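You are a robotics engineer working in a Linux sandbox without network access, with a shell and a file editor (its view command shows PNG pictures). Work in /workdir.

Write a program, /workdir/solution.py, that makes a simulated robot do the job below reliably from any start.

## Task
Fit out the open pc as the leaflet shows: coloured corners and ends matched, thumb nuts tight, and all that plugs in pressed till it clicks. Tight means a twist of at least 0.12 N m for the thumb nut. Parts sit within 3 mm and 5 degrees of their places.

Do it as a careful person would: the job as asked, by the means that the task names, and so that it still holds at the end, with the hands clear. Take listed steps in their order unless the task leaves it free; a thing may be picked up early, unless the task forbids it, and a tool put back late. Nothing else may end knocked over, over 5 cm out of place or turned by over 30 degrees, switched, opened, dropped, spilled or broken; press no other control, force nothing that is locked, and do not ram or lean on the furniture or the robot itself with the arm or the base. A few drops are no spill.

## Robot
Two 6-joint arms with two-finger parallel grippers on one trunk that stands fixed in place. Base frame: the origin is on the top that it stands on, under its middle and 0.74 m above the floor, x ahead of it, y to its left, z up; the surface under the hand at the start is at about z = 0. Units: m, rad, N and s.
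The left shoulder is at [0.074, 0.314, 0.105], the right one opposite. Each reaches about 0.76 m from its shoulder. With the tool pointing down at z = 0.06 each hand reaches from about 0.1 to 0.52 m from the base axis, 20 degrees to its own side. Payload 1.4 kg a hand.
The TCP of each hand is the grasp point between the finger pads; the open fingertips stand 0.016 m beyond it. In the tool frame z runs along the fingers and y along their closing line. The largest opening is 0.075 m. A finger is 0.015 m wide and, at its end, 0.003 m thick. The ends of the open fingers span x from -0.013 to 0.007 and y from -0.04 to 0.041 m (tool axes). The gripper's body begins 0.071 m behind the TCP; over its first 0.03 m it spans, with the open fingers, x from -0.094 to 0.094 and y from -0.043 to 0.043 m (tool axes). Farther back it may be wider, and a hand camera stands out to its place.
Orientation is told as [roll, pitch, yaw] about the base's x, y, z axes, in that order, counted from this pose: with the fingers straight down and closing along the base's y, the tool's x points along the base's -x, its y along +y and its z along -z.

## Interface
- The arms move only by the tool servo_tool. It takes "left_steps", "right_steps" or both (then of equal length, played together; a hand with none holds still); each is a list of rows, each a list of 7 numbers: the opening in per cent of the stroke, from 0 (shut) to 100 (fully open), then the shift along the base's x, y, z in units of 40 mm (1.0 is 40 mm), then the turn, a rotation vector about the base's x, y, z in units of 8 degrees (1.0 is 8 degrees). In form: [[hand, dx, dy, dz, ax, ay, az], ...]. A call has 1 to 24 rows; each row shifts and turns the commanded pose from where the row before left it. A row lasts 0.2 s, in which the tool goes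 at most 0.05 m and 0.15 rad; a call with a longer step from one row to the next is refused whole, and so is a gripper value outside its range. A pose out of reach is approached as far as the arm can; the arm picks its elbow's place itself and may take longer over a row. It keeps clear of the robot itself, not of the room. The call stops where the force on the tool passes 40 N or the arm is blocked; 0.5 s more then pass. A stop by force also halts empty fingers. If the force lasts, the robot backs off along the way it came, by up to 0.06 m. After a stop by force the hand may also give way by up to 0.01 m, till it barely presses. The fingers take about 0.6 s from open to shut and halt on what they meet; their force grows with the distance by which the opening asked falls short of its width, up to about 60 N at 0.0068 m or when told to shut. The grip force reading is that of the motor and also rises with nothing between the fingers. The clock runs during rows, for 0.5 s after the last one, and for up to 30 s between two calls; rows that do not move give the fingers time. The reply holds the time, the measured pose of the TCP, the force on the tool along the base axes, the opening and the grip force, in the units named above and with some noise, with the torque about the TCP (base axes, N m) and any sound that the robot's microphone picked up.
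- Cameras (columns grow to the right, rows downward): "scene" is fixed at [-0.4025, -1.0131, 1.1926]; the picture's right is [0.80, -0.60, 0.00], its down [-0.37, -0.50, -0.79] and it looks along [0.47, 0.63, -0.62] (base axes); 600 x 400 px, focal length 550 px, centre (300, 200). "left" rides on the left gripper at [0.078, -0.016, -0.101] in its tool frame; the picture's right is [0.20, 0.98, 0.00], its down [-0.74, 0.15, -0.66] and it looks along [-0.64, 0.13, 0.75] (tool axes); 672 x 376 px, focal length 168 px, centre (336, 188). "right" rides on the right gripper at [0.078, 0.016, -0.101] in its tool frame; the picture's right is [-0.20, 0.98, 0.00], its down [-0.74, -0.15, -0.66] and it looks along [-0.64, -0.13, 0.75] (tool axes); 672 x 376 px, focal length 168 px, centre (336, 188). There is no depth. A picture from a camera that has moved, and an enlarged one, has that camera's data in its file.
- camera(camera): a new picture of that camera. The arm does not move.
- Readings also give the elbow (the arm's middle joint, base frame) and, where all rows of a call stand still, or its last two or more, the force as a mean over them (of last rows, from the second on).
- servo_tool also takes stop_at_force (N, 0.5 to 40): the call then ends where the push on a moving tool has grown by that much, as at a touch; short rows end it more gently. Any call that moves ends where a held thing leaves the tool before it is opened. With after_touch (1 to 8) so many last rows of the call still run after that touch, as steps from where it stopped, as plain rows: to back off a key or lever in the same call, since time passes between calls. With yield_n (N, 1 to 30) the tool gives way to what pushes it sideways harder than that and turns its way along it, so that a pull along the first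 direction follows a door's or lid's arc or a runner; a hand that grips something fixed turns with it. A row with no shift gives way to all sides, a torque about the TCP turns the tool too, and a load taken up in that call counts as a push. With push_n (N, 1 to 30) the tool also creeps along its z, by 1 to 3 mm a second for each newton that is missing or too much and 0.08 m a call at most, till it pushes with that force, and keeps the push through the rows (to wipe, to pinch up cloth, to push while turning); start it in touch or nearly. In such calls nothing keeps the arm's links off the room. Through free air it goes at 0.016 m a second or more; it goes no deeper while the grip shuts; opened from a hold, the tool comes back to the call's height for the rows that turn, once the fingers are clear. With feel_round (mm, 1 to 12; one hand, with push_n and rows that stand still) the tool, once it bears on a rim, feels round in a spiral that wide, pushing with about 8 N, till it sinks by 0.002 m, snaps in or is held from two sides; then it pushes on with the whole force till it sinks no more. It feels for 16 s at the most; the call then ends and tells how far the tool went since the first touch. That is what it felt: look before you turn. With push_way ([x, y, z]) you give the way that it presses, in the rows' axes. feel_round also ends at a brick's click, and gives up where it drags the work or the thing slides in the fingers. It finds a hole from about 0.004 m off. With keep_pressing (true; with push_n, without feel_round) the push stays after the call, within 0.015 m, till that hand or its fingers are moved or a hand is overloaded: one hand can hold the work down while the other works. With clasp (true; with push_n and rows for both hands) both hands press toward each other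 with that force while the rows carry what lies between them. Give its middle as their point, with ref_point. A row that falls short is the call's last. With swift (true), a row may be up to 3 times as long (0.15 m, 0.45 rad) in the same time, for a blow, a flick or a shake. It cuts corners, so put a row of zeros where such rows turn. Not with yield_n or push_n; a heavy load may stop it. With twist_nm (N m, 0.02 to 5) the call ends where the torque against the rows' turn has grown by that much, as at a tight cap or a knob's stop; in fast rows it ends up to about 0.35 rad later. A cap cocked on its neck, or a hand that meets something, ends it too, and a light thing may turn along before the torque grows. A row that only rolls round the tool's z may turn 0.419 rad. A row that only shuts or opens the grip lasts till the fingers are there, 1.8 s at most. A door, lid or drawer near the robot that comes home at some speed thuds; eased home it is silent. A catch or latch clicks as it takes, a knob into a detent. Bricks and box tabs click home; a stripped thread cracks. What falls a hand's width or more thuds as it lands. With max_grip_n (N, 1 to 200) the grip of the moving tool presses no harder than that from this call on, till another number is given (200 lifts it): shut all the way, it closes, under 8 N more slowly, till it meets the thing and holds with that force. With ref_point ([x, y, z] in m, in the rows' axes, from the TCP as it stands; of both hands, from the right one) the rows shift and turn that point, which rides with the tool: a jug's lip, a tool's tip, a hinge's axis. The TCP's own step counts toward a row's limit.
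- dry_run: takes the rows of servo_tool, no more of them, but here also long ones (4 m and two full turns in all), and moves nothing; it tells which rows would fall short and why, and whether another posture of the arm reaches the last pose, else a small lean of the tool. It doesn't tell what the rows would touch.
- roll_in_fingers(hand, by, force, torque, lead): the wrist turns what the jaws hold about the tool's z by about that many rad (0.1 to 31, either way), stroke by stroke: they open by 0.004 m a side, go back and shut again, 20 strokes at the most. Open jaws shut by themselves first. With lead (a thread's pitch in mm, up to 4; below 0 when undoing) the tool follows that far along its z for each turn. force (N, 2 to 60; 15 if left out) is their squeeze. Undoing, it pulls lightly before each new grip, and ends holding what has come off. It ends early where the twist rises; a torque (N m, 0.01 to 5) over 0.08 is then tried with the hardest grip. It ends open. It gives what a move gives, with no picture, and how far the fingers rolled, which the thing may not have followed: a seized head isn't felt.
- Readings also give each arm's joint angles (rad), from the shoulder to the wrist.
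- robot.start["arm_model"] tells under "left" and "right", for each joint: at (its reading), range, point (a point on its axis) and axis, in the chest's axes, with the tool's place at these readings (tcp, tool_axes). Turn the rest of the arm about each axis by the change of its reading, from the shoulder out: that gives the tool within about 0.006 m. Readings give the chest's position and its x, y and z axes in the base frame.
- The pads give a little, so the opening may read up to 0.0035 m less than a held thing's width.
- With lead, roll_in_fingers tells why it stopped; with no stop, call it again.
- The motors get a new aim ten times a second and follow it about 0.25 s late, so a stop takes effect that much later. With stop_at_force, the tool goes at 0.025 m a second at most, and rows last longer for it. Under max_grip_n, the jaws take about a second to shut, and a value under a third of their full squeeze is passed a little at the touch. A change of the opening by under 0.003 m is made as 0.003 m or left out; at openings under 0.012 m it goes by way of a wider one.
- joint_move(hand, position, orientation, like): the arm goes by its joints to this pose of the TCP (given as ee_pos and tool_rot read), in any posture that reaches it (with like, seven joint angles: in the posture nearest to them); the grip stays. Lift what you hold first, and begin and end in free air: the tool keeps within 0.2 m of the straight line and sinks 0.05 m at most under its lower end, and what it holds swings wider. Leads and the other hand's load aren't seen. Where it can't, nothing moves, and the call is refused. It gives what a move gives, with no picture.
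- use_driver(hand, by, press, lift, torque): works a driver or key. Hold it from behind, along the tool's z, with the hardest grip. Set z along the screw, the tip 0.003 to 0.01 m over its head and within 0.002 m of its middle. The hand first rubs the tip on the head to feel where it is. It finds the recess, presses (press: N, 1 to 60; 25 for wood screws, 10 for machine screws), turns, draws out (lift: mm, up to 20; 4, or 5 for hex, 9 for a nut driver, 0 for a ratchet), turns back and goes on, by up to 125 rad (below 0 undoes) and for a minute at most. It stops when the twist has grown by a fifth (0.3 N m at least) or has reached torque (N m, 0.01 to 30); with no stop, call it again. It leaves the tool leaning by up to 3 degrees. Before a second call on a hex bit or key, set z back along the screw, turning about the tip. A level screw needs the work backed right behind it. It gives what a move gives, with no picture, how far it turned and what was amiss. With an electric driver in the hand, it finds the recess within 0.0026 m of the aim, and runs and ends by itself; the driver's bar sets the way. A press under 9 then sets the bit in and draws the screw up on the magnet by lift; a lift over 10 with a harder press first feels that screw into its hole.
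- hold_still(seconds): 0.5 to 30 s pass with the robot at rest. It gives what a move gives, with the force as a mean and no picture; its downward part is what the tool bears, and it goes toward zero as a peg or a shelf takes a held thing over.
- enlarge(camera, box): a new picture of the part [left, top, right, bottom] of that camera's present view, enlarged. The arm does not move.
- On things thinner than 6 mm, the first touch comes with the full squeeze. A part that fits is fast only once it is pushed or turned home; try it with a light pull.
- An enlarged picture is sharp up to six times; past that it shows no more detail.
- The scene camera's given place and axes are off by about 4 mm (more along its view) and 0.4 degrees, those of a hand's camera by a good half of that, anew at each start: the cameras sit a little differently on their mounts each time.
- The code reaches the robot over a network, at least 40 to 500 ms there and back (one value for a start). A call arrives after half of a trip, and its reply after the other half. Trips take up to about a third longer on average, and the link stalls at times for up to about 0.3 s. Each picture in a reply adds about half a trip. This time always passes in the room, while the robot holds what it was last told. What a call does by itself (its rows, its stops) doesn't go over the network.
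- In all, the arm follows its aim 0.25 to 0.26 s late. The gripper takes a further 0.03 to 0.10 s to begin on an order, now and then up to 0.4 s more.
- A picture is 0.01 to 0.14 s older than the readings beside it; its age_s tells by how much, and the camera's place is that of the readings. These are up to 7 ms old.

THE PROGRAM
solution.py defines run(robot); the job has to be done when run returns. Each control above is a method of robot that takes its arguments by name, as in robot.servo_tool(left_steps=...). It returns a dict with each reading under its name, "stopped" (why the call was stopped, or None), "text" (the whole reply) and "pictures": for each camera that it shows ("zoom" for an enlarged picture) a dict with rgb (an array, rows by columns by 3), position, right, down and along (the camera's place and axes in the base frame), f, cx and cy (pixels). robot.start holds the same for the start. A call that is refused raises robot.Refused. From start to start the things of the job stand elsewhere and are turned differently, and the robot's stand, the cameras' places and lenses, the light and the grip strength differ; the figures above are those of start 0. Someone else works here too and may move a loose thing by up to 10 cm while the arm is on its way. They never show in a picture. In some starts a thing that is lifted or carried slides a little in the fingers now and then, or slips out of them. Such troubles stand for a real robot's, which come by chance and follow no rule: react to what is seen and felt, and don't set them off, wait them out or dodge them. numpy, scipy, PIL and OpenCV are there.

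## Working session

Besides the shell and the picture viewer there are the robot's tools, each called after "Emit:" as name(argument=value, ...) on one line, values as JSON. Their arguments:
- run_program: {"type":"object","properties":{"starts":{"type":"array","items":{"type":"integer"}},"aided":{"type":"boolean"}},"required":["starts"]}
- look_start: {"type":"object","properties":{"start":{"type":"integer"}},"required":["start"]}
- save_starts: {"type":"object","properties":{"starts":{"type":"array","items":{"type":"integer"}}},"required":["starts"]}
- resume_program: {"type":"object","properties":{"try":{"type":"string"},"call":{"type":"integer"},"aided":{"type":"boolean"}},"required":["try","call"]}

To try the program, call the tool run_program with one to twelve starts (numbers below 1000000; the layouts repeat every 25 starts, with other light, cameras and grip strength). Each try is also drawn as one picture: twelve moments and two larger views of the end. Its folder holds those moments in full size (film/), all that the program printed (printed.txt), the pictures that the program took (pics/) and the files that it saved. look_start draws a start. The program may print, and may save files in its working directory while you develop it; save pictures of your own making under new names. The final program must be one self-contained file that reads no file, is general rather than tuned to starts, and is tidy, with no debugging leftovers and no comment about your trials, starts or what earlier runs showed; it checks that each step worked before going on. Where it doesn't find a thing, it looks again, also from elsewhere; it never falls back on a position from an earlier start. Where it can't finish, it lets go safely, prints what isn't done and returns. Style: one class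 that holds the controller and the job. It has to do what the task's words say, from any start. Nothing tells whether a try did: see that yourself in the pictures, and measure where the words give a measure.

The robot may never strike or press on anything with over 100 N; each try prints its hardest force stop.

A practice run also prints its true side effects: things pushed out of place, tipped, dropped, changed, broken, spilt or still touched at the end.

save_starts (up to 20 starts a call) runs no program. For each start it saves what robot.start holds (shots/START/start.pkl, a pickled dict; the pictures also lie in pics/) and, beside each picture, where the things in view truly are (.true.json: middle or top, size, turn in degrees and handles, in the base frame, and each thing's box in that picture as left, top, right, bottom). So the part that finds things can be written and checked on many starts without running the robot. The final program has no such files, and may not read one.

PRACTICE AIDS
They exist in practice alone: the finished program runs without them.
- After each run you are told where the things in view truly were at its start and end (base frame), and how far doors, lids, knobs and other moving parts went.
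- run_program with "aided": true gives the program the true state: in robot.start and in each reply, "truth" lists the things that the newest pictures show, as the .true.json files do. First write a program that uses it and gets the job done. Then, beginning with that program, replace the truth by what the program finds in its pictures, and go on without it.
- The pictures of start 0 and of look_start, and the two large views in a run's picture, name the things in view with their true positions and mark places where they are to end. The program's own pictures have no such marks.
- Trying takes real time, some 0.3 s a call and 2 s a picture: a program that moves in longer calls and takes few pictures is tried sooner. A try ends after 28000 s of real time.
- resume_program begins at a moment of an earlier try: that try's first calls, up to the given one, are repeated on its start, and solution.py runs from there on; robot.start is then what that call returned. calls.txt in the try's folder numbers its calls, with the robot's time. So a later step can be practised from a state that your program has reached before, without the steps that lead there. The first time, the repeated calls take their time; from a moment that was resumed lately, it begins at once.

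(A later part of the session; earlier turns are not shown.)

```bash
cd /workdir; cat src/e_arm.py src/f_map.py
```

```text
# ---------------------------------------------------------------- the arms

JOINT_LOW = np.array([-2.583, -1.536, 0.45, -1.536, 0.3, -2.059])
JOINT_HIGH = np.array([1.47, 2.059, 3.054, 1.536, 2.84, 2.059])
STIFFNESS = np.array([80, 80, 80, 10, 10, 10])    # N m for each rad by which a joint trails its command
FRICTION = np.array([0.5, 0.9, 1.2, 0.11, 0.08, 0.1])    # N m
PLAY = np.array([2, 0.4, 0.2, 0.2, 0.4, 0.3]) * 1e-3    # how far each link trails its motor
SAG = np.array([0, 0, 0, 0.054, 0.054, 0.054])    # rad for each m of lever of the gripper's weight
UPPER_ARM, FOREARM, WRIST = 0.264, (0.245, 0.0, 0.06), 0.074
TCP_FROM_WRIST = np.array([0.044, 0.0, 0.1662])
STROKE = 0.075
TIP = 0.016    # from the TCP to the fingertips
PAD = np.array([0.0, 0.0, 0.009])    # where the fingers bear on a part
SLACK = 0.005    # between each open finger and a part


def shoulder(side):
    return np.array([0.06, 0.3 * side, 0.105])


def chain(side, joints):
    """The tool's pose at these joint angles, with a point on each joint's axis and that axis."""
    q = np.moveaxis(joints, -1, 0)
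    turn = spin(Z, -side * q[0])
    points = [shoulder(side) + 0 * turn[..., X], shoulder(side) + 0.02 * turn[..., X]]
    axes = [-side * turn[..., Z]] + [turn[..., Y]] * 3
    for angle, link in ((q[1], (0, 0, UPPER_ARM)), (q[2] - math.pi / 2, FOREARM),
                        (q[3] - math.pi / 2, (0, 0, -WRIST))):
        turn = turn @ spin(Y, angle)
        points.append(points[-1] + turn @ link)
    axes.append(side * turn[..., X])
    turn = turn @ spin(X, side * (q[4] - math.pi / 2)) @ spin(Z, side * q[5])
    axes.append(side * turn[..., Z])
    turn = turn @ DOWNWARD
    return Record(tool=pose(turn, points[-1] + turn @ TCP_FROM_WRIST),
                  points=np.stack(points + points[-1:], -2), axes=np.stack(axes, -2))


def unchain(side, tool):
    """The joint angles that give the tool this pose; beyond their limits where it is out of reach."""
    wrist = tool[..., :3, 3] - tool[..., :3, :3] @ TCP_FROM_WRIST - shoulder(side)
    heading = np.arctan2(wrist[..., Y], wrist[..., X])
    turn = spin(Z, -heading) @ tool[..., :3, :3] @ DOWNWARD
    pitch = np.arctan2(turn[..., 0, 2], turn[..., 2, 2])
    lean = -np.arcsin(np.clip(turn[..., 1, 2], -1, 1))
    roll = np.arctan2(turn[..., 1, 0], turn[..., 1, 1])
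    out = length(wrist[..., :2]) - 0.02 + WRIST * np.sin(pitch)
    up = wrist[..., Z] + WRIST * np.cos(pitch)
    lower = length(FOREARM)
    cosine = (out ** 2 + up ** 2 - UPPER_ARM ** 2 - lower ** 2) / (2 * UPPER_ARM * lower)
    bend = np.arccos(np.clip(cosine, -1, 1))
    second = np.arctan2(out, up) - np.arctan2(lower * np.sin(bend), UPPER_ARM + lower * np.cos(bend))
    third = bend + math.atan2(FOREARM[Z], FOREARM[X])
    return np.stack([-side * heading, second, third, pitch + math.pi - second - third,
                     math.pi / 2 + side * lean, side * roll], -1)


def sag(side, joints):
    links = chain(side, joints)
    lever = apply(links.tool, [-0.035, 0, -0.11])[..., None, :] - links.points
    return SAG * (links.axes * np.cross(lever, -UP)).sum(-1)


def deflection(side, joints, force):
    """How far the command must lead the joints for the pads to exert this force."""
    links = chain(side, joints)
    return np.cross(links.axes, apply(links.tool, PAD)[..., None, :] - links.points) @ force / STIFFNESS


def leeway(joints):
    """How far the joints are from their nearest limit."""
    return np.minimum(joints - JOINT_LOW, JOINT_HIGH - joints).min(-1)


def read_pose(reply, hand):
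    rotation = Rotation.from_euler("xyz", reply[hand + "_tool_rot"]).as_matrix() @ DOWNWARD
    return pose(rotation, reply[hand + "_ee_pos"])


def read_joints(reply, hand, side):
    """The joint angles, with the last digits that the tool's place adds to them."""
    joints = np.delete(reply[hand + "_joint angles"], 2)
    links = chain(side, joints)
    levers = np.cross(links.axes, links.tool[:3, 3] - links.points)
    miss = reply[hand + "_ee_pos"] - links.tool[:3, 3]
    return joints + levers @ np.linalg.solve(levers.T @ levers + 0.01 * np.eye(3), miss)


def camera_pose(picture):
    return pose(axes_from(picture["along"], picture["down"]), picture["position"])


def finger_solids(side, opening):
    """A finger in the tool's axes, from sections of z, far edge, inner face and outer face."""
    sections = [(16, -5.7, 0, 2.4), (-14, -31.8, 0.9, 8.5), (-50, -63.7, 3.2, 23.7), (-62, -94, 3.5, 27),
                (-71, -94, 3.5, 27)]
    rings = [[(x, side * (opening / MM / 2 + y), z) for x in (6.3, far) for y in faces]
             for z, far, *faces in sections]
    return [hull("finger", a + b) for a, b in zip(rings, rings[1:])]


@functools.lru_cache(64)
def fingers_shape(opening):
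    return body(finger_solids(1, opening)[:2] + finger_solids(-1, opening)[:2])


def palm_solids(side):
    """The gripper's body, its motor, and the camera on its stalk."""
    y = -18 * side
    stalk = [(x, v + dv, z + dz) for x, v, z in ((-20, 0, -130), (80, y, -116)) for dv, dz in 7 * np.array(SIGNS)]
    return (box("finger", (-94, 7), (-43, 43), (-101, -71)) + rod("finger", -44, 0, [(-200, 32), (-101, 32)], 8)
            + box("finger", (-92, -60), (-20, 20), (-125, -101)) + [hull("finger", stalk)]
            + box("finger", (72, 110), span(y, 17), (-132, -94)))


@functools.lru_cache(64)
def hand_solids(side, opening):
    return finger_solids(1, opening) + finger_solids(-1, opening) + palm_solids(side)


@functools.lru_cache(8)
def hand_shape(side, opening):
    return body(hand_solids(side, opening))


@functools.lru_cache(2)
def hand_skin(side):
    """Points on the shut hand, how they move as it opens, and how much room each needs around it."""
    groups = [(skin(finger_solids(way, 0)[part], spacing), way, room) for way in (1, -1)
              for part, spacing, room in ((slice(0, 1), 4 * MM, 0), (slice(1, 2), 9 * MM, 2 * MM),
                                          (slice(2, 4), 16 * MM, 5 * MM))]
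    groups.append((skin(palm_solids(side), 20 * MM), 0, 8 * MM))
    return Record(points=np.concatenate([g[0] for g in groups]),
                  opens=np.concatenate([np.tile([0, g[1] / 2, 0], (len(g[0]), 1)) for g in groups]),
                  room=np.concatenate([np.full(len(g[0]), g[2]) for g in groups]))


@functools.lru_cache(1)
def fixtures_shape():
    """What belongs to the robot and stands on the table: the arms' feet and the camera mast."""
    solids = rod("any", 0, 0, [(0, 50), (75, 50)]) + box("any", (-200, 15), (-25, 25), (0, 600))
    for y in (-300, 300):
        solids += rod("any", 60, y, [(0, 45), (145, 45)]) + rod("any", 60, y, [(0, 57), (95, 57)]) + box("any", (22, 98), span(y, 102), (0, 6))
    return body(solids)


@functools.lru_cache(4)
def bone_shape(extent):
    return body(rod("any", 0, 0, [(-20, 38), (extent / MM + 20, 38)], 6))


def arm_scene(links):
    """The arm's links as shapes with poses."""
    return [(bone_shape(round(length(end - start), 3)), pose(axes_from(end - start, [1, 2, 3]), start))
            for start, end in zip(links.points[1:4], links.points[2:5])]


def grips_of(shape, sites, turns):
    """The ways to hold a part: the tool's pose in the part's axes and the width between the fingers."""
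    points = skin(shape.solids, 3 * MM)
    grips = []
    for place in sites:
        along = spin(place.axis, np.arange(0, 360, 15) * DEG)[..., (place.axis + 1) % 3]
        for across in np.outer([1, -1], np.eye(3)[place.axis]):
            tools = pose(axes_from(along, across), place.point + along * (place.depth - TIP))
            room = room_beside(hand_solids(1, place.width + 2 * MM), apply(inverse(tools), points)).min(-1)
            grips += [(tool, place.width) for tool in tools[room > 0]]
    return as_grips([(turn @ tool, width) for turn in turns for tool, width in grips])


def as_grips(pairs):
    return np.array(pairs, [("pose", float, (4, 4)), ("width", float)]).view(np.recarray)


def hand_points(side, tools, openings):
    hand = hand_skin(side)
    return apply(tools, hand.points + hand.opens * np.asarray(openings)[..., None, None])


def room_between(side, held, grips):
    """The room between a hand that holds a part and the other hand in each of these grips."""
    room = np.full(len(grips), np.inf)
    for slack in (0, 2 * SLACK):
        for batch in np.array_split(np.nonzero(room > 0)[0], len(grips) // 50 + 1):
            points = hand_points(-side, inverse(held.pose) @ grips.pose[batch], grips.width[batch] + slack)
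            apart = room_beside(hand_solids(side, round(held.width + slack, 3)), points) - hand_skin(-side).room
            room[batch] = np.minimum(room[batch], apart.min(-1))
    return room

# ---------------------------------------------------------------- room to move

CELL = 2 * MM
MAP_LOW = np.array([-0.2, -0.9])
MAP_SIZE = np.array([510, 950])
GROWTH = np.array([0, 1, 2, 3, 5, 7, 10, 14, 20, 28])
ASIDE = np.r_[0, GROWTH[1:] + GROWTH[:-1]].astype(np.float32) * np.float32(CELL / 2)


def relief(scene, ground):
    """The heights over the table of the ground and the scene, widened by each number of cells in GROWTH."""
    top = np.zeros(MAP_SIZE, np.int16)
    solids = [apply(frame, solid.points) for shape, frame in scene for solid in shape.solids]
    for points in sorted(solids, key=lambda p: p[:, Z].max()):
        cells = np.int32(((points[:, :2] - MAP_LOW) / CELL - 0.5) * 16)[:, ::-1]
        cv2.fillConvexPoly(top, cv2.convexHull(cells.copy()), int(points[:, Z].max() * 1e4), shift=4)
    levels = [np.maximum(top, np.int16(ground * 1e4))]
    for step in np.diff(GROWTH):
        levels.append(cv2.dilate(levels[-1], cv2.getStructuringElement(cv2.MORPH_ELLIPSE, (2 * step + 1,) * 2)))
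    return np.stack(levels, -1)


def room_over(levels, points, steep=1.0):
    """How far points are from the relief, with heights counted steep times; below 0 inside it."""
    cells = np.clip(((points[..., :2] - MAP_LOW) / CELL).astype(int), 0, MAP_SIZE - 1)
    above = points[..., 2:].astype(np.float32) - levels[cells[..., 0], cells[..., 1]] * np.float32(1e-4)
    rise = np.maximum(above, 0) * np.float32(steep)[..., None]
    return np.where(above[..., 0] < 0, above[..., 0], np.sqrt((rise * rise + ASIDE * ASIDE).min(-1)))


def room_beside(solids, points):
    """How far points are from the nearest of these solids, at least."""
    planes = np.concatenate([s.planes for s in solids]).astype(np.float32)
    starts = np.cumsum([0] + [len(s.planes) for s in solids[:-1]])
    heights = planes[:, :3] @ points.reshape(-1, 3).T.astype(np.float32) + planes[:, 3:]
    return np.min([block.max(0) for block in np.split(heights, starts[1:])], 0).reshape(points.shape[:-1])


def room_along(start, end, points):
    """How far points are from the line between start and end."""
    way = end - start
    share = np.clip(((points - start) * way).sum(-1) / (way * way).sum(-1), 0, 1)
    return length(points - start - share[..., None] * way)
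```

```bash
cd /workdir; cat src/f_plan.py src/g_robot.py
```

```text
# ---------------------------------------------------------------- planning

HOVER = 0.04
BACK = pose(position=[0, 0, -HOVER])
PECKS = np.array([(0, 0), (0, 0), (1.3, 0), (-1.3, 0), (0, 1.3), (0, -1.3), (2, 2), (-2, -2), (2, -2), (-2, 2)]) * MM
PITCH = 0.8 * MM
TIGHT = 0.17    # N m
SETBACKS = 7    # borne in one step before it is given up


def cheapest(costs):
    """The indices of the finite costs, the lowest first."""
    return np.argsort(costs)[:np.isfinite(costs).sum()]


@functools.lru_cache(2)
def meeting_poses(side):
    """Tool poses, spread at random, that an arm reaches with ease in the air between the two arms."""
    random = np.random.default_rng(1)
    tools = pose(Rotation.from_quat(random.normal(size=(40000, 4))).as_matrix(),
                 random.uniform([0.17, -0.12, 0.1], [0.42, 0.12, 0.32], (40000, 3)))
    return tools[leeway(unchain(side, tools)) > 0.15][:4000]

# ---------------------------------------------------------------- the job

class Trouble(Exception):
    """A step did not go as planned."""


class Assembler:
    """Drives both arms, keeps track of the things on the table and fits the parts into the PC."""

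    def __init__(self, robot):
        self.robot = robot
        self.random = np.random.default_rng(0)
        self.arms = [Record(name=name, side=side, offsets=np.zeros(6), play=np.zeros(6), trim=np.zeros(6), load=None,
                            opening=STROKE, joints=unchain(side, read_pose(robot.start, name)), white=None)
                     for name, side in (("left", 1), ("right", -1))]
        self.clicks = 0
        self.attempt = None    # the arm last sent to work, and its joint angles there
        self.setbacks = []    # the attempts that failed in the step at hand
        self.note(robot.start)
        for arm in self.arms:
            arm.aim = read_pose(robot.start, arm.name)
            whole = robot.start["pictures"][arm.name]
            arm.given_mount = arm.mount = inverse(arm.aim) @ camera_pose(whole)
            arm.lens = Record(f=whole["f"], centre=np.array([whole["cx"], whole["cy"]]),
                              size=np.array(whole["rgb"].shape[1::-1]))
        self.stand = np.eye(4)
        self.pc = Record(shape=pc_shape(), pose=None)
        self.kinds = part_kinds()
        self.things = []
        self.fixtures = relief([(fixtures_shape(), np.eye(4))], np.zeros(MAP_SIZE))[..., 0] * np.float32(1e-4)
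        self.clutter = np.zeros(MAP_SIZE // 2, np.float32)
        self.ground = self.fixtures
        self.levels = None

    # ------------------------------------------------------------ where the arms are

    def note(self, reply):
        """Takes in the readings of a reply."""
        for arm in self.arms:
            joints = read_joints(reply, arm.name, arm.side)
            arm.play = np.clip(arm.play - (joints - arm.joints), -PLAY, PLAY)
            arm.joints = joints
            arm.width = reply[arm.name + "_gripper_width"]
            arm.force = np.array(reply[arm.name + "_wrist_force"])
            arm.torque = np.array(reply[arm.name + "_ft_torque"])
        self.clicks += "snap" in str(reply.get("heard"))
        return reply

    def other(self, arm):
        return self.arms[arm is self.arms[0]]

    def links(self, arm, joints):
        """Where the arm truly is at these readings."""
        joints = joints + arm.offsets
        links = chain(arm.side, joints + sag(arm.side, joints))
        return Record(tool=self.stand @ links.tool, points=apply(self.stand, links.points))

    def tool(self, arm):
        return self.links(arm, arm.joints + arm.play).tool

    def solve(self, arm, tool):
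        """The readings at which the tool truly has this pose."""
        joints = unchain(arm.side, inverse(self.stand) @ tool)
        return joints - sag(arm.side, joints) - arm.offsets

    def reach(self, arm, joints):
        return np.minimum(leeway(joints), leeway(joints + arm.offsets))

    def scene(self, without=()):
        """The shapes and poses of all that is known to rest on the table or in the PC."""
        held = [arm.load.part for arm in self.arms if arm.load]
        return [(thing.shape, thing.pose) for thing in [self.pc] + self.things
                if thing.pose is not None and not any(thing is t for t in [*without, *held])]

    def chart(self, *without):
        self.levels = relief(self.scene(without), self.ground)

    def room(self, arm, joints, opening, load=None, company=None):
        """The least distance of the arm and its load from the things and from company, at each row of joints."""
        links = self.links(arm, joints)
        hand = hand_skin(arm.side)
        points = hand_points(arm.side, links.tool, opening)
        room = (room_over(self.levels, points, np.where(hand.room > 0, 1, 2.5)) - hand.room).min(-1)
        _, upper, elbow, pitch, wrist, _ = np.moveaxis(links.points[..., None, :], -3, 0)
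        limbs = np.concatenate([elbow + k * (pitch - elbow) for k in np.linspace(0, 1, 6)] + [wrist], -2)
        room = np.minimum(room, room_over(self.levels, limbs).min(-1) - 0.04)
        rough = points[..., hand.room > 3 * MM, :]
        if load:
            carried = apply(links.tool @ load.pose, load.part.shape.skin)
            room = np.minimum(room, room_over(self.levels, carried).min(-1))
            rough = np.concatenate([rough, carried], -2)
        room = np.minimum(room, room_along(upper, elbow, rough).min(-1) - 0.04)
        if company:
            room = np.minimum(room, self.room_from(company, np.concatenate([points, rough], -2), limbs))
        return room

    def room_from(self, arm, points, limbs):
        """The least distance of each row of points, and of limbs around them, from this arm."""
        links = self.links(arm, arm.joints)
        joints = np.r_[links.points[1:5], [apply(links.tool, [-0.044, 0, -0.1])]]
        bones = list(zip(joints, joints[1:]))
        room = np.min([room_along(a, b, limbs).min(-1) - 0.09 for a, b in bones]
                      + [room_along(a, b, points[..., ::5, :]).min(-1) - 0.055 for a, b in bones[:3]], 0)
        near = length(points[:, 0] - links.tool[:3, 3]) < 0.35
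        if near.any():
            local = apply(inverse(links.tool), points[near])
            beside = room_beside(hand_solids(arm.side, round(arm.width, 3)), local)
            if arm.load:
                beside = np.minimum(beside, room_beside(arm.load.part.shape.bulk, apply(inverse(arm.load.pose), local)))
            room[near] = np.minimum(room[near], beside.min(-1))
        return room

    # ------------------------------------------------------------ moving

    def send(self, arm, aims, rest=0, **options):
        """Commands these read poses, a row each; gives the reply of the last call."""
        aims = np.concatenate([[arm.aim], aims, np.repeat([aims[-1] if len(aims) else arm.aim], rest, 0)])
        turns = log_rot(aims[1:, :3, :3] @ np.swapaxes(aims[:-1, :3, :3], 1, 2)) / (8 * DEG)
        shifts = np.diff(aims[:, :3, 3], axis=0) / 0.04
        rows = np.c_[np.full(len(turns), arm.opening / STROKE * 100), shifts, turns]
        for first in range(0, len(rows), 24):
            batch = aims[first:first + 25]
            reply = self.note(self.robot.servo_tool(**{arm.name + "_steps": rows[first:first + 24].tolist()}, **options))
            reply["short"] = any("out of reach" in key for key in reply)
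            arm.aim = batch[-1]
            if reply["stopped"] or reply["short"]:
                arm.aim = chain(arm.side, arm.joints).tool
                break
        return reply

    def glide(self, arm, waypoints, pace=1.0, rest=0, **options):
        """Moves through these joint angles, easing in and out."""
        corners = np.r_[[unchain(arm.side, arm.aim)], waypoints]
        dense = np.concatenate([np.linspace(a, b, 20, endpoint=False) for a, b in zip(corners, corners[1:])]
                               + [corners[-1:]])
        tools = chain(arm.side, dense).tool
        steps = gap(tools[:-1], tools[1:])
        effort = np.r_[0, np.cumsum(np.maximum(length(steps[:, :3]) / 0.135, length(steps[:, 3:]) / 0.045) + 1e-9)]
        count = max(1, math.ceil(effort[-1] / pace + min(1.5, effort[-1])))
        speeds = np.minimum(1, np.minimum(np.arange(count) + 0.8, count - np.arange(count) - 0.3) / 2)
        speeds = np.minimum(speeds * effort[-1] / speeds.sum(), 1)
        marks = np.cumsum(speeds)
        if marks[-1] < effort[-1] - 1e-6:
            marks = np.linspace(0, effort[-1], count + 1)[1:]
        joints = np.stack([np.interp(marks, effort, column) for column in dense.T], -1)
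        reply = self.send(arm, chain(arm.side, joints).tool, rest, **options)
        if reply["short"] or (reply["stopped"] and not options):
            raise Trouble(f"the {arm.name} arm was held up: {reply['stopped'] or 'out of reach'}")
        return reply

    def anchor(self, arm):
        """Sets the command to where the hand is, in free air, so that it is known from here on."""
        here = chain(arm.side, arm.joints).tool
        angles = Rotation.from_matrix(here[:3, :3] @ DOWNWARD).as_euler("xyz")
        try:
            self.note(self.robot.joint_move(hand=arm.name, position=here[:3, 3].tolist(), orientation=angles.tolist(),
                                            like=np.insert(arm.joints, 2, 0).tolist()))
            arm.aim = here
        except self.robot.Refused:
            pass

    def route(self, arm, goal):
        """Waypoints from here to these joint angles that keep the arm clear, or None."""
        start, opening = arm.joints, max(arm.opening, arm.width) if not arm.load else arm.width
        ends = self.room(arm, np.array([start, goal]), opening, arm.load, self.other(arm))
        tips = chain(arm.side, np.array([start, goal])).tool[:, :3, 3]

        def clear(a, b):
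            joints = np.linspace(a, b, int(np.abs((b - a) * [2, 2, 2, 1.5, 1, 0.6]).max() / 0.07) + 3)
            away = length(chain(arm.side, joints).tool[:, None, :3, 3] - tips)
            needed = np.minimum(0.022, (ends - 2 * MM + 0.2 * away).min(1))
            return self.reach(arm, b) > min(0.01, self.reach(arm, goal) - 1e-3) and (
                self.room(arm, joints, opening, arm.load, self.other(arm)) >= needed).all()

        if clear(start, goal):
            return [goal]
        lifts = [np.array([0, -up, back, -0.3 * back, 0, 0]) for up, back in ((0.15, 0), (0.3, 0.15), (0.45, 0.4))]
        lifts += [self.random.normal([0, -0.3, 0.1, -0.2, 0, 0], [0.15, 0.2, 0.3, 0.2, 0.2, 0.1]) for _ in range(14)]
        leaving, arriving = [start], [goal]
        for lift in lifts:
            if clear(start, start + lift):
                leaving.append(start + lift)
                for via in arriving:
                    if clear(start + lift, via):
                        return [start + lift, via, goal]
            if self.reach(arm, goal + lift) > 0.01 and clear(goal + lift, goal):
                arriving.append(goal + lift)
                for via in leaving:
                    if clear(via, goal + lift):
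                        return [via, goal + lift, goal]
        return None

    def travel(self, arm, goal, rest=0):
        waypoints = self.route(arm, goal)
        if waypoints is None:
            raise Trouble(f"no clear way for the {arm.name} arm")
        self.glide(arm, waypoints, rest=rest)

    def posture(self, arm, heading, radius, height, tilt):
        """Joint angles with the hand at this radius and heading (outward is positive) from its shoulder."""
        turn = spin(Z, arm.side * heading)
        place = shoulder(arm.side) * [1, 1, 0] + turn @ [radius, 0, height]
        return unchain(arm.side, pose(turn @ spin(Y, -tilt) @ DOWNWARD, place))

    def parking(self, arm):
        return self.posture(arm, 0.7, 0.18, 0.24, 0.45)

    def park(self, arm):
        goal = self.parking(arm)
        if np.abs(goal - arm.joints).max() > 0.1:
            self.travel(arm, goal)

    def grip(self, arm, opening, **options):
        arm.opening = float(np.clip(opening, 0, STROKE))
        return self.send(arm, np.zeros((0, 4, 4)), 1, **options)

    # ------------------------------------------------------------ looking

    def picture(self, arm, middle, zoom):
        """An enlarged picture from this hand, around a pixel of its whole view."""
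        size = arm.lens.size
        half = size / 2 / np.clip(zoom, 1.01, 6)
        middle = np.clip(middle, half + 0.01, size - half - 0.01)
        shot = self.robot.enlarge(camera=arm.name, box=[*(middle - half), *(middle + half)])["pictures"]["zoom"]
        joints = unchain(arm.side, camera_pose(shot) @ inverse(arm.given_mount)) + arm.play
        tool = self.links(arm, joints).tool
        return Record(arm=arm, joints=joints, tool=tool, pose=tool @ arm.mount, own=self.robot_scene(arm, tool),
                      rgb=cv2.GaussianBlur(np.asarray(shot["rgb"], np.uint8), (0, 0), 0.7), white=arm.white,
                      f=shot["f"], centre=np.array([shot["cx"], shot["cy"]]), size=size)

    def robot_scene(self, arm, tool):
        """What a hand's camera may see of the robot: its own fingers and upper arm, and the other arm."""
        other = self.other(arm)
        theirs = self.links(other, other.joints + other.play)
        return ([(fingers_shape(round(arm.width, 4)), tool), (hand_shape(other.side, round(other.width, 4)), theirs.tool)]
                + arm_scene(self.links(arm, arm.joints))[:1] + arm_scene(theirs))

    def look_at(self, arm, points, spare=0.0):
        """A picture from this hand that holds these points, with some m to spare around them."""
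        lens = arm.lens
        local = apply(inverse(self.tool(arm) @ arm.mount), points)
        pixels = np.clip(project(lens, local), 0, lens.size)
        extent = np.ptp(pixels, axis=0) + 2 * spare * lens.f / np.median(local[:, Z])
        return self.picture(arm, (pixels.min(0) + pixels.max(0)) / 2, (lens.size / np.maximum(extent, 1)).min())

    def viewpoints(self, arm, targets, distances, lowest=0.35):
        """Joint angles, spread at random, from which the hand's camera sees a target past its fingers."""
        count = len(targets)
        draw = lambda low, high: self.random.uniform(low, high, count)
        heading, rise = draw(-math.pi, math.pi), np.arcsin(draw(lowest, 1))
        ray = -np.stack([np.cos(rise) * np.cos(heading), np.cos(rise) * np.sin(heading), np.sin(rise)], -1)
        in_camera = axes_from([0, -0.55, 1], [0, 1, 0])
        turn = axes_from(ray, self.random.normal(size=(count, 3))) @ in_camera.T
        joints = self.solve(arm, pose(turn, targets - ray * draw(*distances)[:, None]) @ inverse(arm.mount))
        return joints[(self.reach(arm, joints) > 0.08) & (np.abs(joints[:, 4] - math.pi / 2) < 0.8)]
```

```bash
cd /workdir; cat src/j_plan.py src/k_work.py src/l_look.py
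```

```text
    # ------------------------------------------------------------ choosing grips

    def rate(self, arm, tools, widths, rise):
        """What it costs to have the open hand at each of these poses and to lift it from there."""
        joints = self.solve(arm, tools)
        ease = np.minimum(self.reach(arm, joints), self.reach(arm, self.solve(arm, shifted(tools, rise * UP))))
        chosen = np.nonzero((ease > 0.03) & (tools[:, Z, Z] < -0.5) & (np.abs(tools[:, Z, Y]) < 0.75))[0]
        other = self.other(arm)
        parked = Record(**{**vars(other), "joints": self.parking(other), "load": None})
        costs = np.full(len(tools), np.inf)
        for batch in np.array_split(chosen, len(chosen) // 100 + 1) if len(chosen) else []:
            room = self.room(arm, joints[batch], widths[batch] + 2 * SLACK, None, parked)
            costs[batch] = np.where(room > 0.5 * MM, 4 * MM / (np.abs(room) + MM) + 0.04 / ease[batch], np.inf)
        return costs + self.distrust(arm, joints)

    def distrust(self, arm, joints):
        """What it costs to come near postures in which something went wrong; it also makes the plans vary."""
        near = [3 * np.exp(-(length(joints - tried) / 0.4) ** 2) for who, tried in filter(None, self.setbacks) if who is arm]
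        return sum(near) + 0.5 * len(self.setbacks) * self.random.random(len(joints))

    def rate_picks(self, arm, kind, frames, grips):
        """What it costs to pick a part up or set it down, for each of its poses and each grip."""
        tools = frames[:, None] @ grips.pose
        lever = length((apply(tools, PAD) - apply(frames, kind.shape.middle)[:, None])[..., :2])
        costs = self.rate(arm, tools.reshape(-1, 4, 4), np.tile(grips.width, len(frames)), HOVER)
        return costs.reshape(lever.shape) + (lever / 0.06) ** 2 + 2 * (1 + tools[..., Z, Z])

    def rate_seats(self, arm, kind, frames, grips):
        """What it costs to press a part home, for each of its poses there and each grip."""
        tools = frames[:, None] @ grips.pose
        lever = length(apply(grips.pose, PAD)[:, :2]) / (0.012 + 0.25 * kind.shape.high[:2].max())
        costs = self.rate(arm, tools.reshape(-1, 4, 4), np.tile(grips.width, len(frames)), kind.entry + 0.012)
        return costs.reshape(len(frames), -1) + (lever ** 2 + 8 * (1 + tools[..., Z, Z])) * (0.25 + kind.force / 48)

    def seat_poses(self, kind, seat):
        return self.pc.pose @ pose(position=seat) @ kind.turns

    def plan(self, part, seat):
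        """The cheapest way to bring a part to its seat: a record of its cost, the first hold and what follows."""
        kind, count = part.kind, len(part.kind.turns)
        self.chart(part)
        seats = self.seat_poses(kind, seat)
        ends = {arm.name: np.tile(self.rate_seats(arm, kind, seats, kind.grips[:len(kind.grips) // count]).min(0), count)
                for arm in self.arms}
        holds = []
        for arm in self.arms:
            if arm.load:
                grips = as_grips([(inverse(arm.load.pose), arm.load.width)])
                holds = [Record(arm=arm, grip=grips[0], cost=0, end=self.rate_seats(arm, kind, seats, grips).min())]
                break
            costs = self.rate_picks(arm, kind, part.pose[None], kind.grips)[0]
            holds += [Record(arm=arm, grip=kind.grips[k], cost=costs[k], end=ends[arm.name][k]) for k in cheapest(costs)]
        plans = [Record(cost=hold.cost + hold.end, hold=hold, then=functools.partial(self.insert, hold.arm, seat))
                 for hold in holds]
        best = min(plans + [Record(cost=np.inf)], key=lambda plan: plan.cost)
        holds.sort(key=lambda hold: hold.cost)
        holds = [hold for arm in self.arms for hold in [h for h in holds if h.arm is arm][:12]]
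        floor = min([hold.cost for hold in holds] + [np.inf]) + min(costs.min() for costs in ends.values())
        for extra, planner in ((3, self.plan_relay), (4, self.plan_handover), (8, self.plan_return)):
            if floor + extra < best.cost:
                for plan in planner(kind, holds, ends):
                    plan.cost += extra
                    best = min(best, plan, key=lambda p: p.cost)
        trace('plan', kind.name, 'holds', [sum(h.arm is a for h in holds) for a in self.arms], 'ends', np.array([e.min() for e in ends.values()]), 'cost %.1f' % best.cost, *([best.hold.arm.name, best.then.func.__name__] if best.cost < 99 else []))  #dbg
        return best

    def free_spots(self, kind, count):
        """Poses in which a part can stand on the bare table, the handiest for both arms first."""
        places = np.array([(x, y, 0) for x in np.arange(0.1, 0.5, 0.015) for y in np.arange(-0.5, 0.5, 0.015)])
        radius = length(kind.shape.high[:2]) + 0.006
        disc = np.array([spin(Z, angle)[:, X] * r for angle in np.arange(0, 6.28, 0.3) for r in np.arange(0, radius, 0.006)])
        room = room_over(self.levels, places[:, None] + disc + 2 * MM * UP, 20).min(1)
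        awkward = np.max([length(places - shoulder(side)) for side in (1, -1)], 0) - 4 * room
        spots = []
        for place in places[np.argsort(awkward)][room[np.argsort(awkward)] > 5 * MM]:
            if len(spots) < count and all(length(place - spot) > 0.04 for spot in spots):
                spots.append(place)
        return pose(spin(Z, np.arange(12) * 30 * DEG), np.reshape(spots, (-1, 1, 3))).reshape(-1, 4, 4)

    def plan_relay(self, kind, holds, ends):
        """Plans in which the part is set down on the table and taken up anew."""
        spots = self.free_spots(kind, 6) if kind.stands else []
        if len(spots):
            onward = np.full(len(spots), np.inf)
            for arm in self.arms:
                chosen = cheapest(ends[arm.name][:len(kind.grips) // len(kind.turns)])[:8]
                if len(chosen):
                    costs = self.rate_picks(arm, kind, spots, kind.grips[chosen]) + ends[arm.name][chosen]
                    onward = np.minimum(onward, costs.min(1))
            for hold in holds:
                costs = self.rate_picks(hold.arm, kind, spots, as_grips([hold.grip]))[:, 0] + onward
                yield Record(cost=hold.cost + costs.min(), hold=hold,
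                             then=functools.partial(self.set_down, hold.arm, spots[costs.argmin()]))

    def handovers(self, giver, held, grips, costs, tries=8):
        """The cheapest of these grips in which the other hand can take a part over, each with its meeting."""
        chosen = cheapest(costs)[:400]
        room = room_between(giver.side, held, grips[chosen])
        costs = np.where(room > 2 * MM, costs[chosen] + 6 * MM / np.maximum(room, MM), np.inf)
        for k in cheapest(costs)[:tries]:
            joints = self.meeting(giver, held, grips[chosen[k]])
            if joints is not None:
                yield Record(cost=costs[k], grip=grips[chosen[k]], joints=joints)

    def plan_handover(self, kind, holds, ends):
        """Plans in which the other hand takes the part over and fits it."""
        for hold in holds:
            for way in itertools.islice(self.handovers(hold.arm, hold.grip, kind.grips, ends[self.other(hold.arm).name]), 1):
                yield Record(cost=hold.cost + way.cost, hold=hold,
                             then=functools.partial(self.hand_over, hold.arm, way.joints, way.grip))

    def plan_return(self, kind, holds, ends):
        """Plans in which the other hand holds the part while the first takes a new grip."""
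        between = kind.grips[self.random.permutation(len(kind.grips))[:400]]
        lever = length(apply(between.pose, PAD) - kind.shape.middle) / 0.06
        for arm in self.arms:
            own, other = [hold for hold in holds if hold.arm is arm][:4], self.other(arm)
            for last in cheapest(ends[arm.name][:len(kind.grips) // len(kind.turns)])[:4] if own else []:
                room = room_between(arm.side, kind.grips[last], between)
                costs = np.where(room > 3 * MM, ends[arm.name][last] + lever ** 2 + 6 * MM / np.maximum(room, MM), np.inf)
                for hold in own:
                    for way in self.handovers(arm, hold.grip, between, costs):
                        if self.meeting(other, way.grip, kind.grips[last]) is not None:
                            yield Record(cost=hold.cost + way.cost, hold=hold,
                                         then=functools.partial(self.hand_over, arm, way.joints, way.grip))
                            break

    def meeting(self, giver, held, grip):
        """The giver's joint angles at which the other hand can come to this grip, or None."""
        taker = self.other(giver)
        tools = meeting_poses(giver.side)
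        theirs = tools @ inverse(held.pose) @ grip.pose
        joints = [self.solve(arm, np.stack([own, own @ BACK], 1)) for arm, own in ((giver, tools), (taker, theirs))]
        ease = np.minimum(self.reach(giver, joints[0]), self.reach(taker, joints[1])).min(1)
        doubts = self.distrust(giver, joints[0][:, 0]) + self.distrust(taker, joints[1][:, 1])
        for k in np.argsort(0.6 * tools[:, Z, 3] - np.minimum(ease, 0.3) + 0.05 * doubts)[:10]:
            if ease[k] > 0.08 and all(
                    self.room(arm, own[k], width).min() > 0.025 and self.room(arm, own[k], width, None, Record(
                        **{**vars(self.other(arm)), "joints": others[k, 0], "load": None, "width": across})).min() > 2 * MM
                    for arm, own, others, width, across in ((giver, *joints, held.width, grip.width),
                                                            (taker, *joints[::-1], grip.width, held.width))):
                return joints[0][k, 0]
        return None

    # ------------------------------------------------------------ moving finely

    def ease(self, arm, joints, rest=3, **options):
        """A short smooth move of the command to these joint angles."""
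        start = unchain(arm.side, arm.aim)
        step = gap(arm.aim, chain(arm.side, joints).tool)
        count = 4 + int(max(length(step[:3]) / 0.06, length(step[3:]) / 0.02))
        shares = (1 - np.cos(np.arange(1, count + 1) * math.pi / count)) / 2
        reply = self.send(arm, chain(arm.side, start + shares[:, None] * (joints - start)).tool, rest, **options)
        if reply["short"] or (reply["stopped"] and not options):
            raise Trouble(f"the {arm.name} arm was held up: {reply['stopped'] or 'out of reach'}")
        return reply

    def step_to(self, arm, tool):
        """Moves toward this pose and learns by how much the joints trail; gives what is left to go."""
        joints = self.solve(arm, tool)
        self.ease(arm, joints + arm.trim)
        arm.trim = np.clip(arm.trim + 0.8 * (joints - arm.joints - arm.play), -0.1, 0.1)
        here = self.tool(arm)
        trace('   step z %.1f left' % (here[2, 3] / MM), (tool - here)[:3, 3] / MM, 'rot', gap(here, tool)[:3] / DEG, 'F', arm.force, 'lead', (unchain(arm.side, arm.aim) - arm.joints) * 1e3, level=2)  #dbg
        return Record(shift=(tool - here)[:3, 3], turn=length(gap(here, tool)[:3]))

    def strain(self, arm, way):
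        """The force with which the hand pushes this way, beyond what friction may take."""
        here = self.tool(arm)
        slope = (self.solve(arm, shifted(here, MM * way)) - self.solve(arm, here)) / MM
        return (STIFFNESS * (unchain(arm.side, arm.aim) - arm.joints)) @ slope - FRICTION @ np.abs(slope)

    def relax(self, arm):
        """Takes the push off the hand and leaves it where it is."""
        arm.trim = np.zeros(6)
        self.ease(arm, arm.joints, 2)

    def steer(self, arm, tool, within, weights=1):
        """Brings the tool to this pose in free air."""
        for _ in range(7):
            left = self.step_to(arm, tool)
            if length(left.shift * weights) < within and left.turn < 12 * within:
                break

    def creep(self, arm, tool, stride):
        """Goes straight to this pose step by step; gives how far short of it something stopped the hand."""
        start = self.tool(arm)[:3, 3]
        way, distance = unit(tool[:3, 3] - start), length(tool[:3, 3] - start)
        left = distance
        for _ in range(int(distance / stride) + 10):
            before = left
            self.step_to(arm, shifted(tool, -way * max(left - stride, 0)))
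            left = (tool[:3, 3] - self.tool(arm)[:3, 3]) @ way
            if left < 0.6 * MM or (before - left < 0.4 * stride and self.strain(arm, way) > 1):
                break
        return left

    def press(self, arm, most):
        """Presses the held part down ever harder, till it clicks or the force is at its most; tells whether it clicked."""
        joints, clicks = arm.joints, self.clicks
        lean = lambda force: self.ease(arm, joints + deflection(arm.side, joints, -force * UP), 2, max_grip_n=200)
        for force in (8, 16, 22, 27, 31, 35, 38, 41, 44, 47, 50):
            stopped = lean(force)["stopped"]
            trace('   press', force, 'moved', (self.tool(arm) - self.links(arm, joints).tool)[:3, 3] / MM, 'F', arm.force, level=1.5)  #dbg
            if stopped or self.clicks > clicks or arm.force[Z] > most or force > 1.4 * most:
                break
        trace('pressed', force, 'F', arm.force, 'click' if self.clicks > clicks else 'silent')  #dbg
        if not stopped:
            lean(3)
        self.relax(arm)
        return self.clicks > clicks

    def withdraw(self, arm, shift, rest=0):
        """Moves the hand straight by this shift, as far as the arm reaches."""
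        joints = self.solve(arm, shifted(self.tool(arm), np.linspace(0, 1, 9)[1:, None] * shift))
        joints = joints[np.minimum.accumulate(self.reach(arm, joints + arm.trim)) > 0.005]
        if len(joints):
            self.glide(arm, joints + arm.trim, 0.3, rest)

    def go_near(self, arm, tool):
        """Brings the tool to this pose by a clear way and lets it settle there."""
        joints = self.solve(arm, tool)
        self.attempt = arm, joints
        if np.abs(joints - arm.joints).max() > 0.12:
            self.travel(arm, joints)
            arm.trim = np.zeros(6)
        self.steer(arm, tool, 3 * MM)

    # ------------------------------------------------------------ looking closely

    def look_over(self, arm, shape, frame, spare):
        return self.look_at(arm, apply(frame, shape.bulk[0].points), spare)

    def post_witness(self, arm, shape, frame):
        """Brings the other hand to where its camera sees a shape from the side; gives a list of the hands that see it."""
        other, links = self.other(arm), self.links(arm, arm.joints)
        points = apply(frame, shape.skin[::len(shape.skin) // 20 + 1])
        middle = points.mean(0)
        joints = self.viewpoints(other, np.tile(middle, (6000, 1)), (0.18, 0.55), 0.35 if middle[Z] < 0.1 else -0.2)[:400]
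        sights = (self.links(other, joints).tool @ other.mount)[:, :3, 3] - middle
        lines = points + np.geomspace(0.008, 0.16, 8)[:, None, None, None] * unit(sights)[:, None]
        free = (room_over(self.levels, lines) >= 0) & (room_along(*links.points[2:4], lines) > 0.04)
        free &= room_beside(hand_solids(arm.side, round(arm.width, 3)), apply(inverse(links.tool), lines)) > 0
        parallax = length(np.cross(unit(sights), unit((links.tool @ arm.mount)[:3, 3] - middle)))
        worth = free.all(0).mean(1) * parallax * (0.7 + np.abs(unit(sights) @ links.tool[:3, Y]))
        options = joints[np.argsort(-worth / np.maximum(length(sights), 0.28))[:60]]
        for goal in options[self.room(other, options, other.opening, None, arm) > 0.04][:4] if len(options) else []:
            waypoints = self.route(other, goal)
            if waypoints:
                self.glide(other, waypoints, rest=3)
                return [arm, other]
        trace('NO WITNESS', len(joints))  #dbg
        return [arm]

    def inspect(self, arm, part):
        """Tells from close by where a resting part is; gives how far that is from where it was thought to be."""
        kind, before = part.kind, part.pose
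        view, = self.prepare([self.look_over(arm, part.shape, part.pose, 0.02)], [part])
        others = self.scene([part])
        merit = lambda seen: seen.found * math.sqrt(max(seen.look, 0))
        best = max((weigh([view], kind, bedded(kind, frame), others) for frame in [before] + mistakable(kind, before)),
                   key=merit)
        if merit(best) < 0.3:
            near = lambda points: length(points - apply(before, part.shape.middle)) < 0.04
            best = max(best, detect([view], kind, near, others, self.random) or best, key=merit)
        trace('inspect', kind.name, 'found %.2f look %.2f' % (best.found, best.look), steps(before, best.pose), 'at', best.pose[:3, 3] / MM)  #dbg
        shot([view], part.shape, best.pose, others, 'inspect')  #dbg
        if merit(best) < 0.12:
            self.lose(part, "is not where it was")
        part.pose = aligned(kind, best.pose, before)
        return length(apply(part.pose, part.shape.skin) - apply(before, part.shape.skin)).max()

    def lose(self, part, why):
        part.last, part.pose, part.seat = apply(part.pose, part.shape.middle), None, None
        raise Trouble(f"the {part.kind.name} {why}")

    def feel_load(self, arm):
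        """Checks that the part is still between the fingers; gives its pose."""
        load = arm.load
        load.part.pose = self.tool(arm) @ load.pose
        if arm.width < max(load.width - 5.5 * MM, 2.5 * MM) and arm.width < 0.6 * load.width:
            arm.load = None
            load.part.kind = tumbled(load.part.kind)
            self.lose(load.part, "slipped out of the fingers")
        return load.part.pose

    def fit_load(self, arm, views, others):
        """Tells from these views, its own hand's first, how a part sits in the fingers."""
        load, tool = arm.load, views[0].tool
        spread = about(pose(position=-PAD) @ load.pose, doubt([1, 3, 1], [2, 0.8, 2])) / (1 if len(views) > 1 else 6)
        seen = home_in(views, load.part.shape, tool @ load.pose, spread, others, self.random, 0.9, 4)
        trace('load', load.part.kind.name, 'views %d found %.2f width %.1f' % (len(views), seen.found, arm.width / MM), steps(pose(position=PAD), aligned(load.part.kind, inverse(tool) @ seen.pose, load.pose) @ inverse(load.pose) @ pose(position=PAD)))  #dbg
        shot(views, load.part.shape, seen.pose, others, 'load')  #dbg
        if seen.found > 0.2:
            load.pose = aligned(load.part.kind, inverse(tool) @ seen.pose, load.pose)

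    def check_load(self, arm, witness=False):
        """Looks how the part sits in the fingers, in free air."""
        shape, frame = arm.load.part.shape, self.feel_load(arm)
        hands = self.post_witness(arm, shape, frame) if witness else [arm]
        views = [self.look_over(arm, shape, self.feel_load(arm), 0.015)]
        for other in hands[1:]:
            fingers, tool = fingers_shape(round(arm.width, 4)), views[0].tool
            side = self.look_at(other, np.r_[apply(frame, shape.skin), apply(tool, fingers.skin)], 0.01)
            holder = side.own.pop(1)
            if register(side, fingers, tool, apply(tool, PAD), [(shape, frame)], self.random) > 0.2:
                side.own.append(holder)
                views.append(side)
        self.fit_load(arm, views, [])

    def base_of(self, kind):
        return next((t for t in self.things if t.kind and t.kind.name == kind.base), self.pc)

    def seat_views(self, hands, part, frame):
        """Pictures of a part and its seat from these hands, each laid onto what the part is fitted to."""
        base, views = self.base_of(part.kind), []
        points = np.r_[apply(part.pose, part.shape.skin), apply(frame, np.c_[0.05 * np.array(SIGNS), np.zeros(4)])]
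        for hand in hands:
            view = self.look_at(hand, points, 0.008)
            others = self.scene([base, part]) + [(part.shape, part.pose)]
            found = register(view, base.shape, base.pose, frame[:3, 3], others, self.random)
            shot([view], base.shape, base.pose, others, 'base')  #dbg
            if found > 0.2:
                views.append(view)
            elif not views:
                raise Trouble(f"the seat of the {part.kind.name} could not be made out")
        return views

    def sight_seat(self, hands, frame):
        """Looks at the held part over its seat; gives the seat's pose as the first hand's readings have it."""
        arm = hands[0]
        self.feel_load(arm)
        views = self.seat_views(hands, arm.load.part, frame)
        self.fit_load(arm, views, self.scene())
        return self.links(arm, views[0].joints).tool @ inverse(views[0].tool) @ frame

    def check_seated(self, hands, part, frame, clicked=False):
        """Looks at a part that was let go in its seat; tells by how much it stands too high."""
        views = self.seat_views(hands, part, frame)
        others, shape = self.scene([part]), part.shape
        seen = home_in(views, shape, part.pose, about(pose(position=-shape.middle), doubt(1.5, 1.5)), others, self.random, 0.4, 4)
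        part.pose = aligned(part.kind, seen.pose, frame)
        off = gap(frame, part.pose)
        trace('seated', part.kind.name, 'views %d found %.2f' % (len(views), seen.found), steps(frame, part.pose))  #dbg
        shot(views, shape, part.pose, others, 'seated')  #dbg
        if seen.found < 0.15 and not clicked:
            part.kind = tumbled(part.kind)
            self.lose(part, "is not to be seen in its seat")
        if not clicked and (length(off[3:5]) > 3.5 * MM or length(off[:2]) > part.kind.slant):
            part.kind, part.seat = tumbled(part.kind), None
            raise Trouble(f"the {part.kind.name} sits askew")
        return off[5]
```

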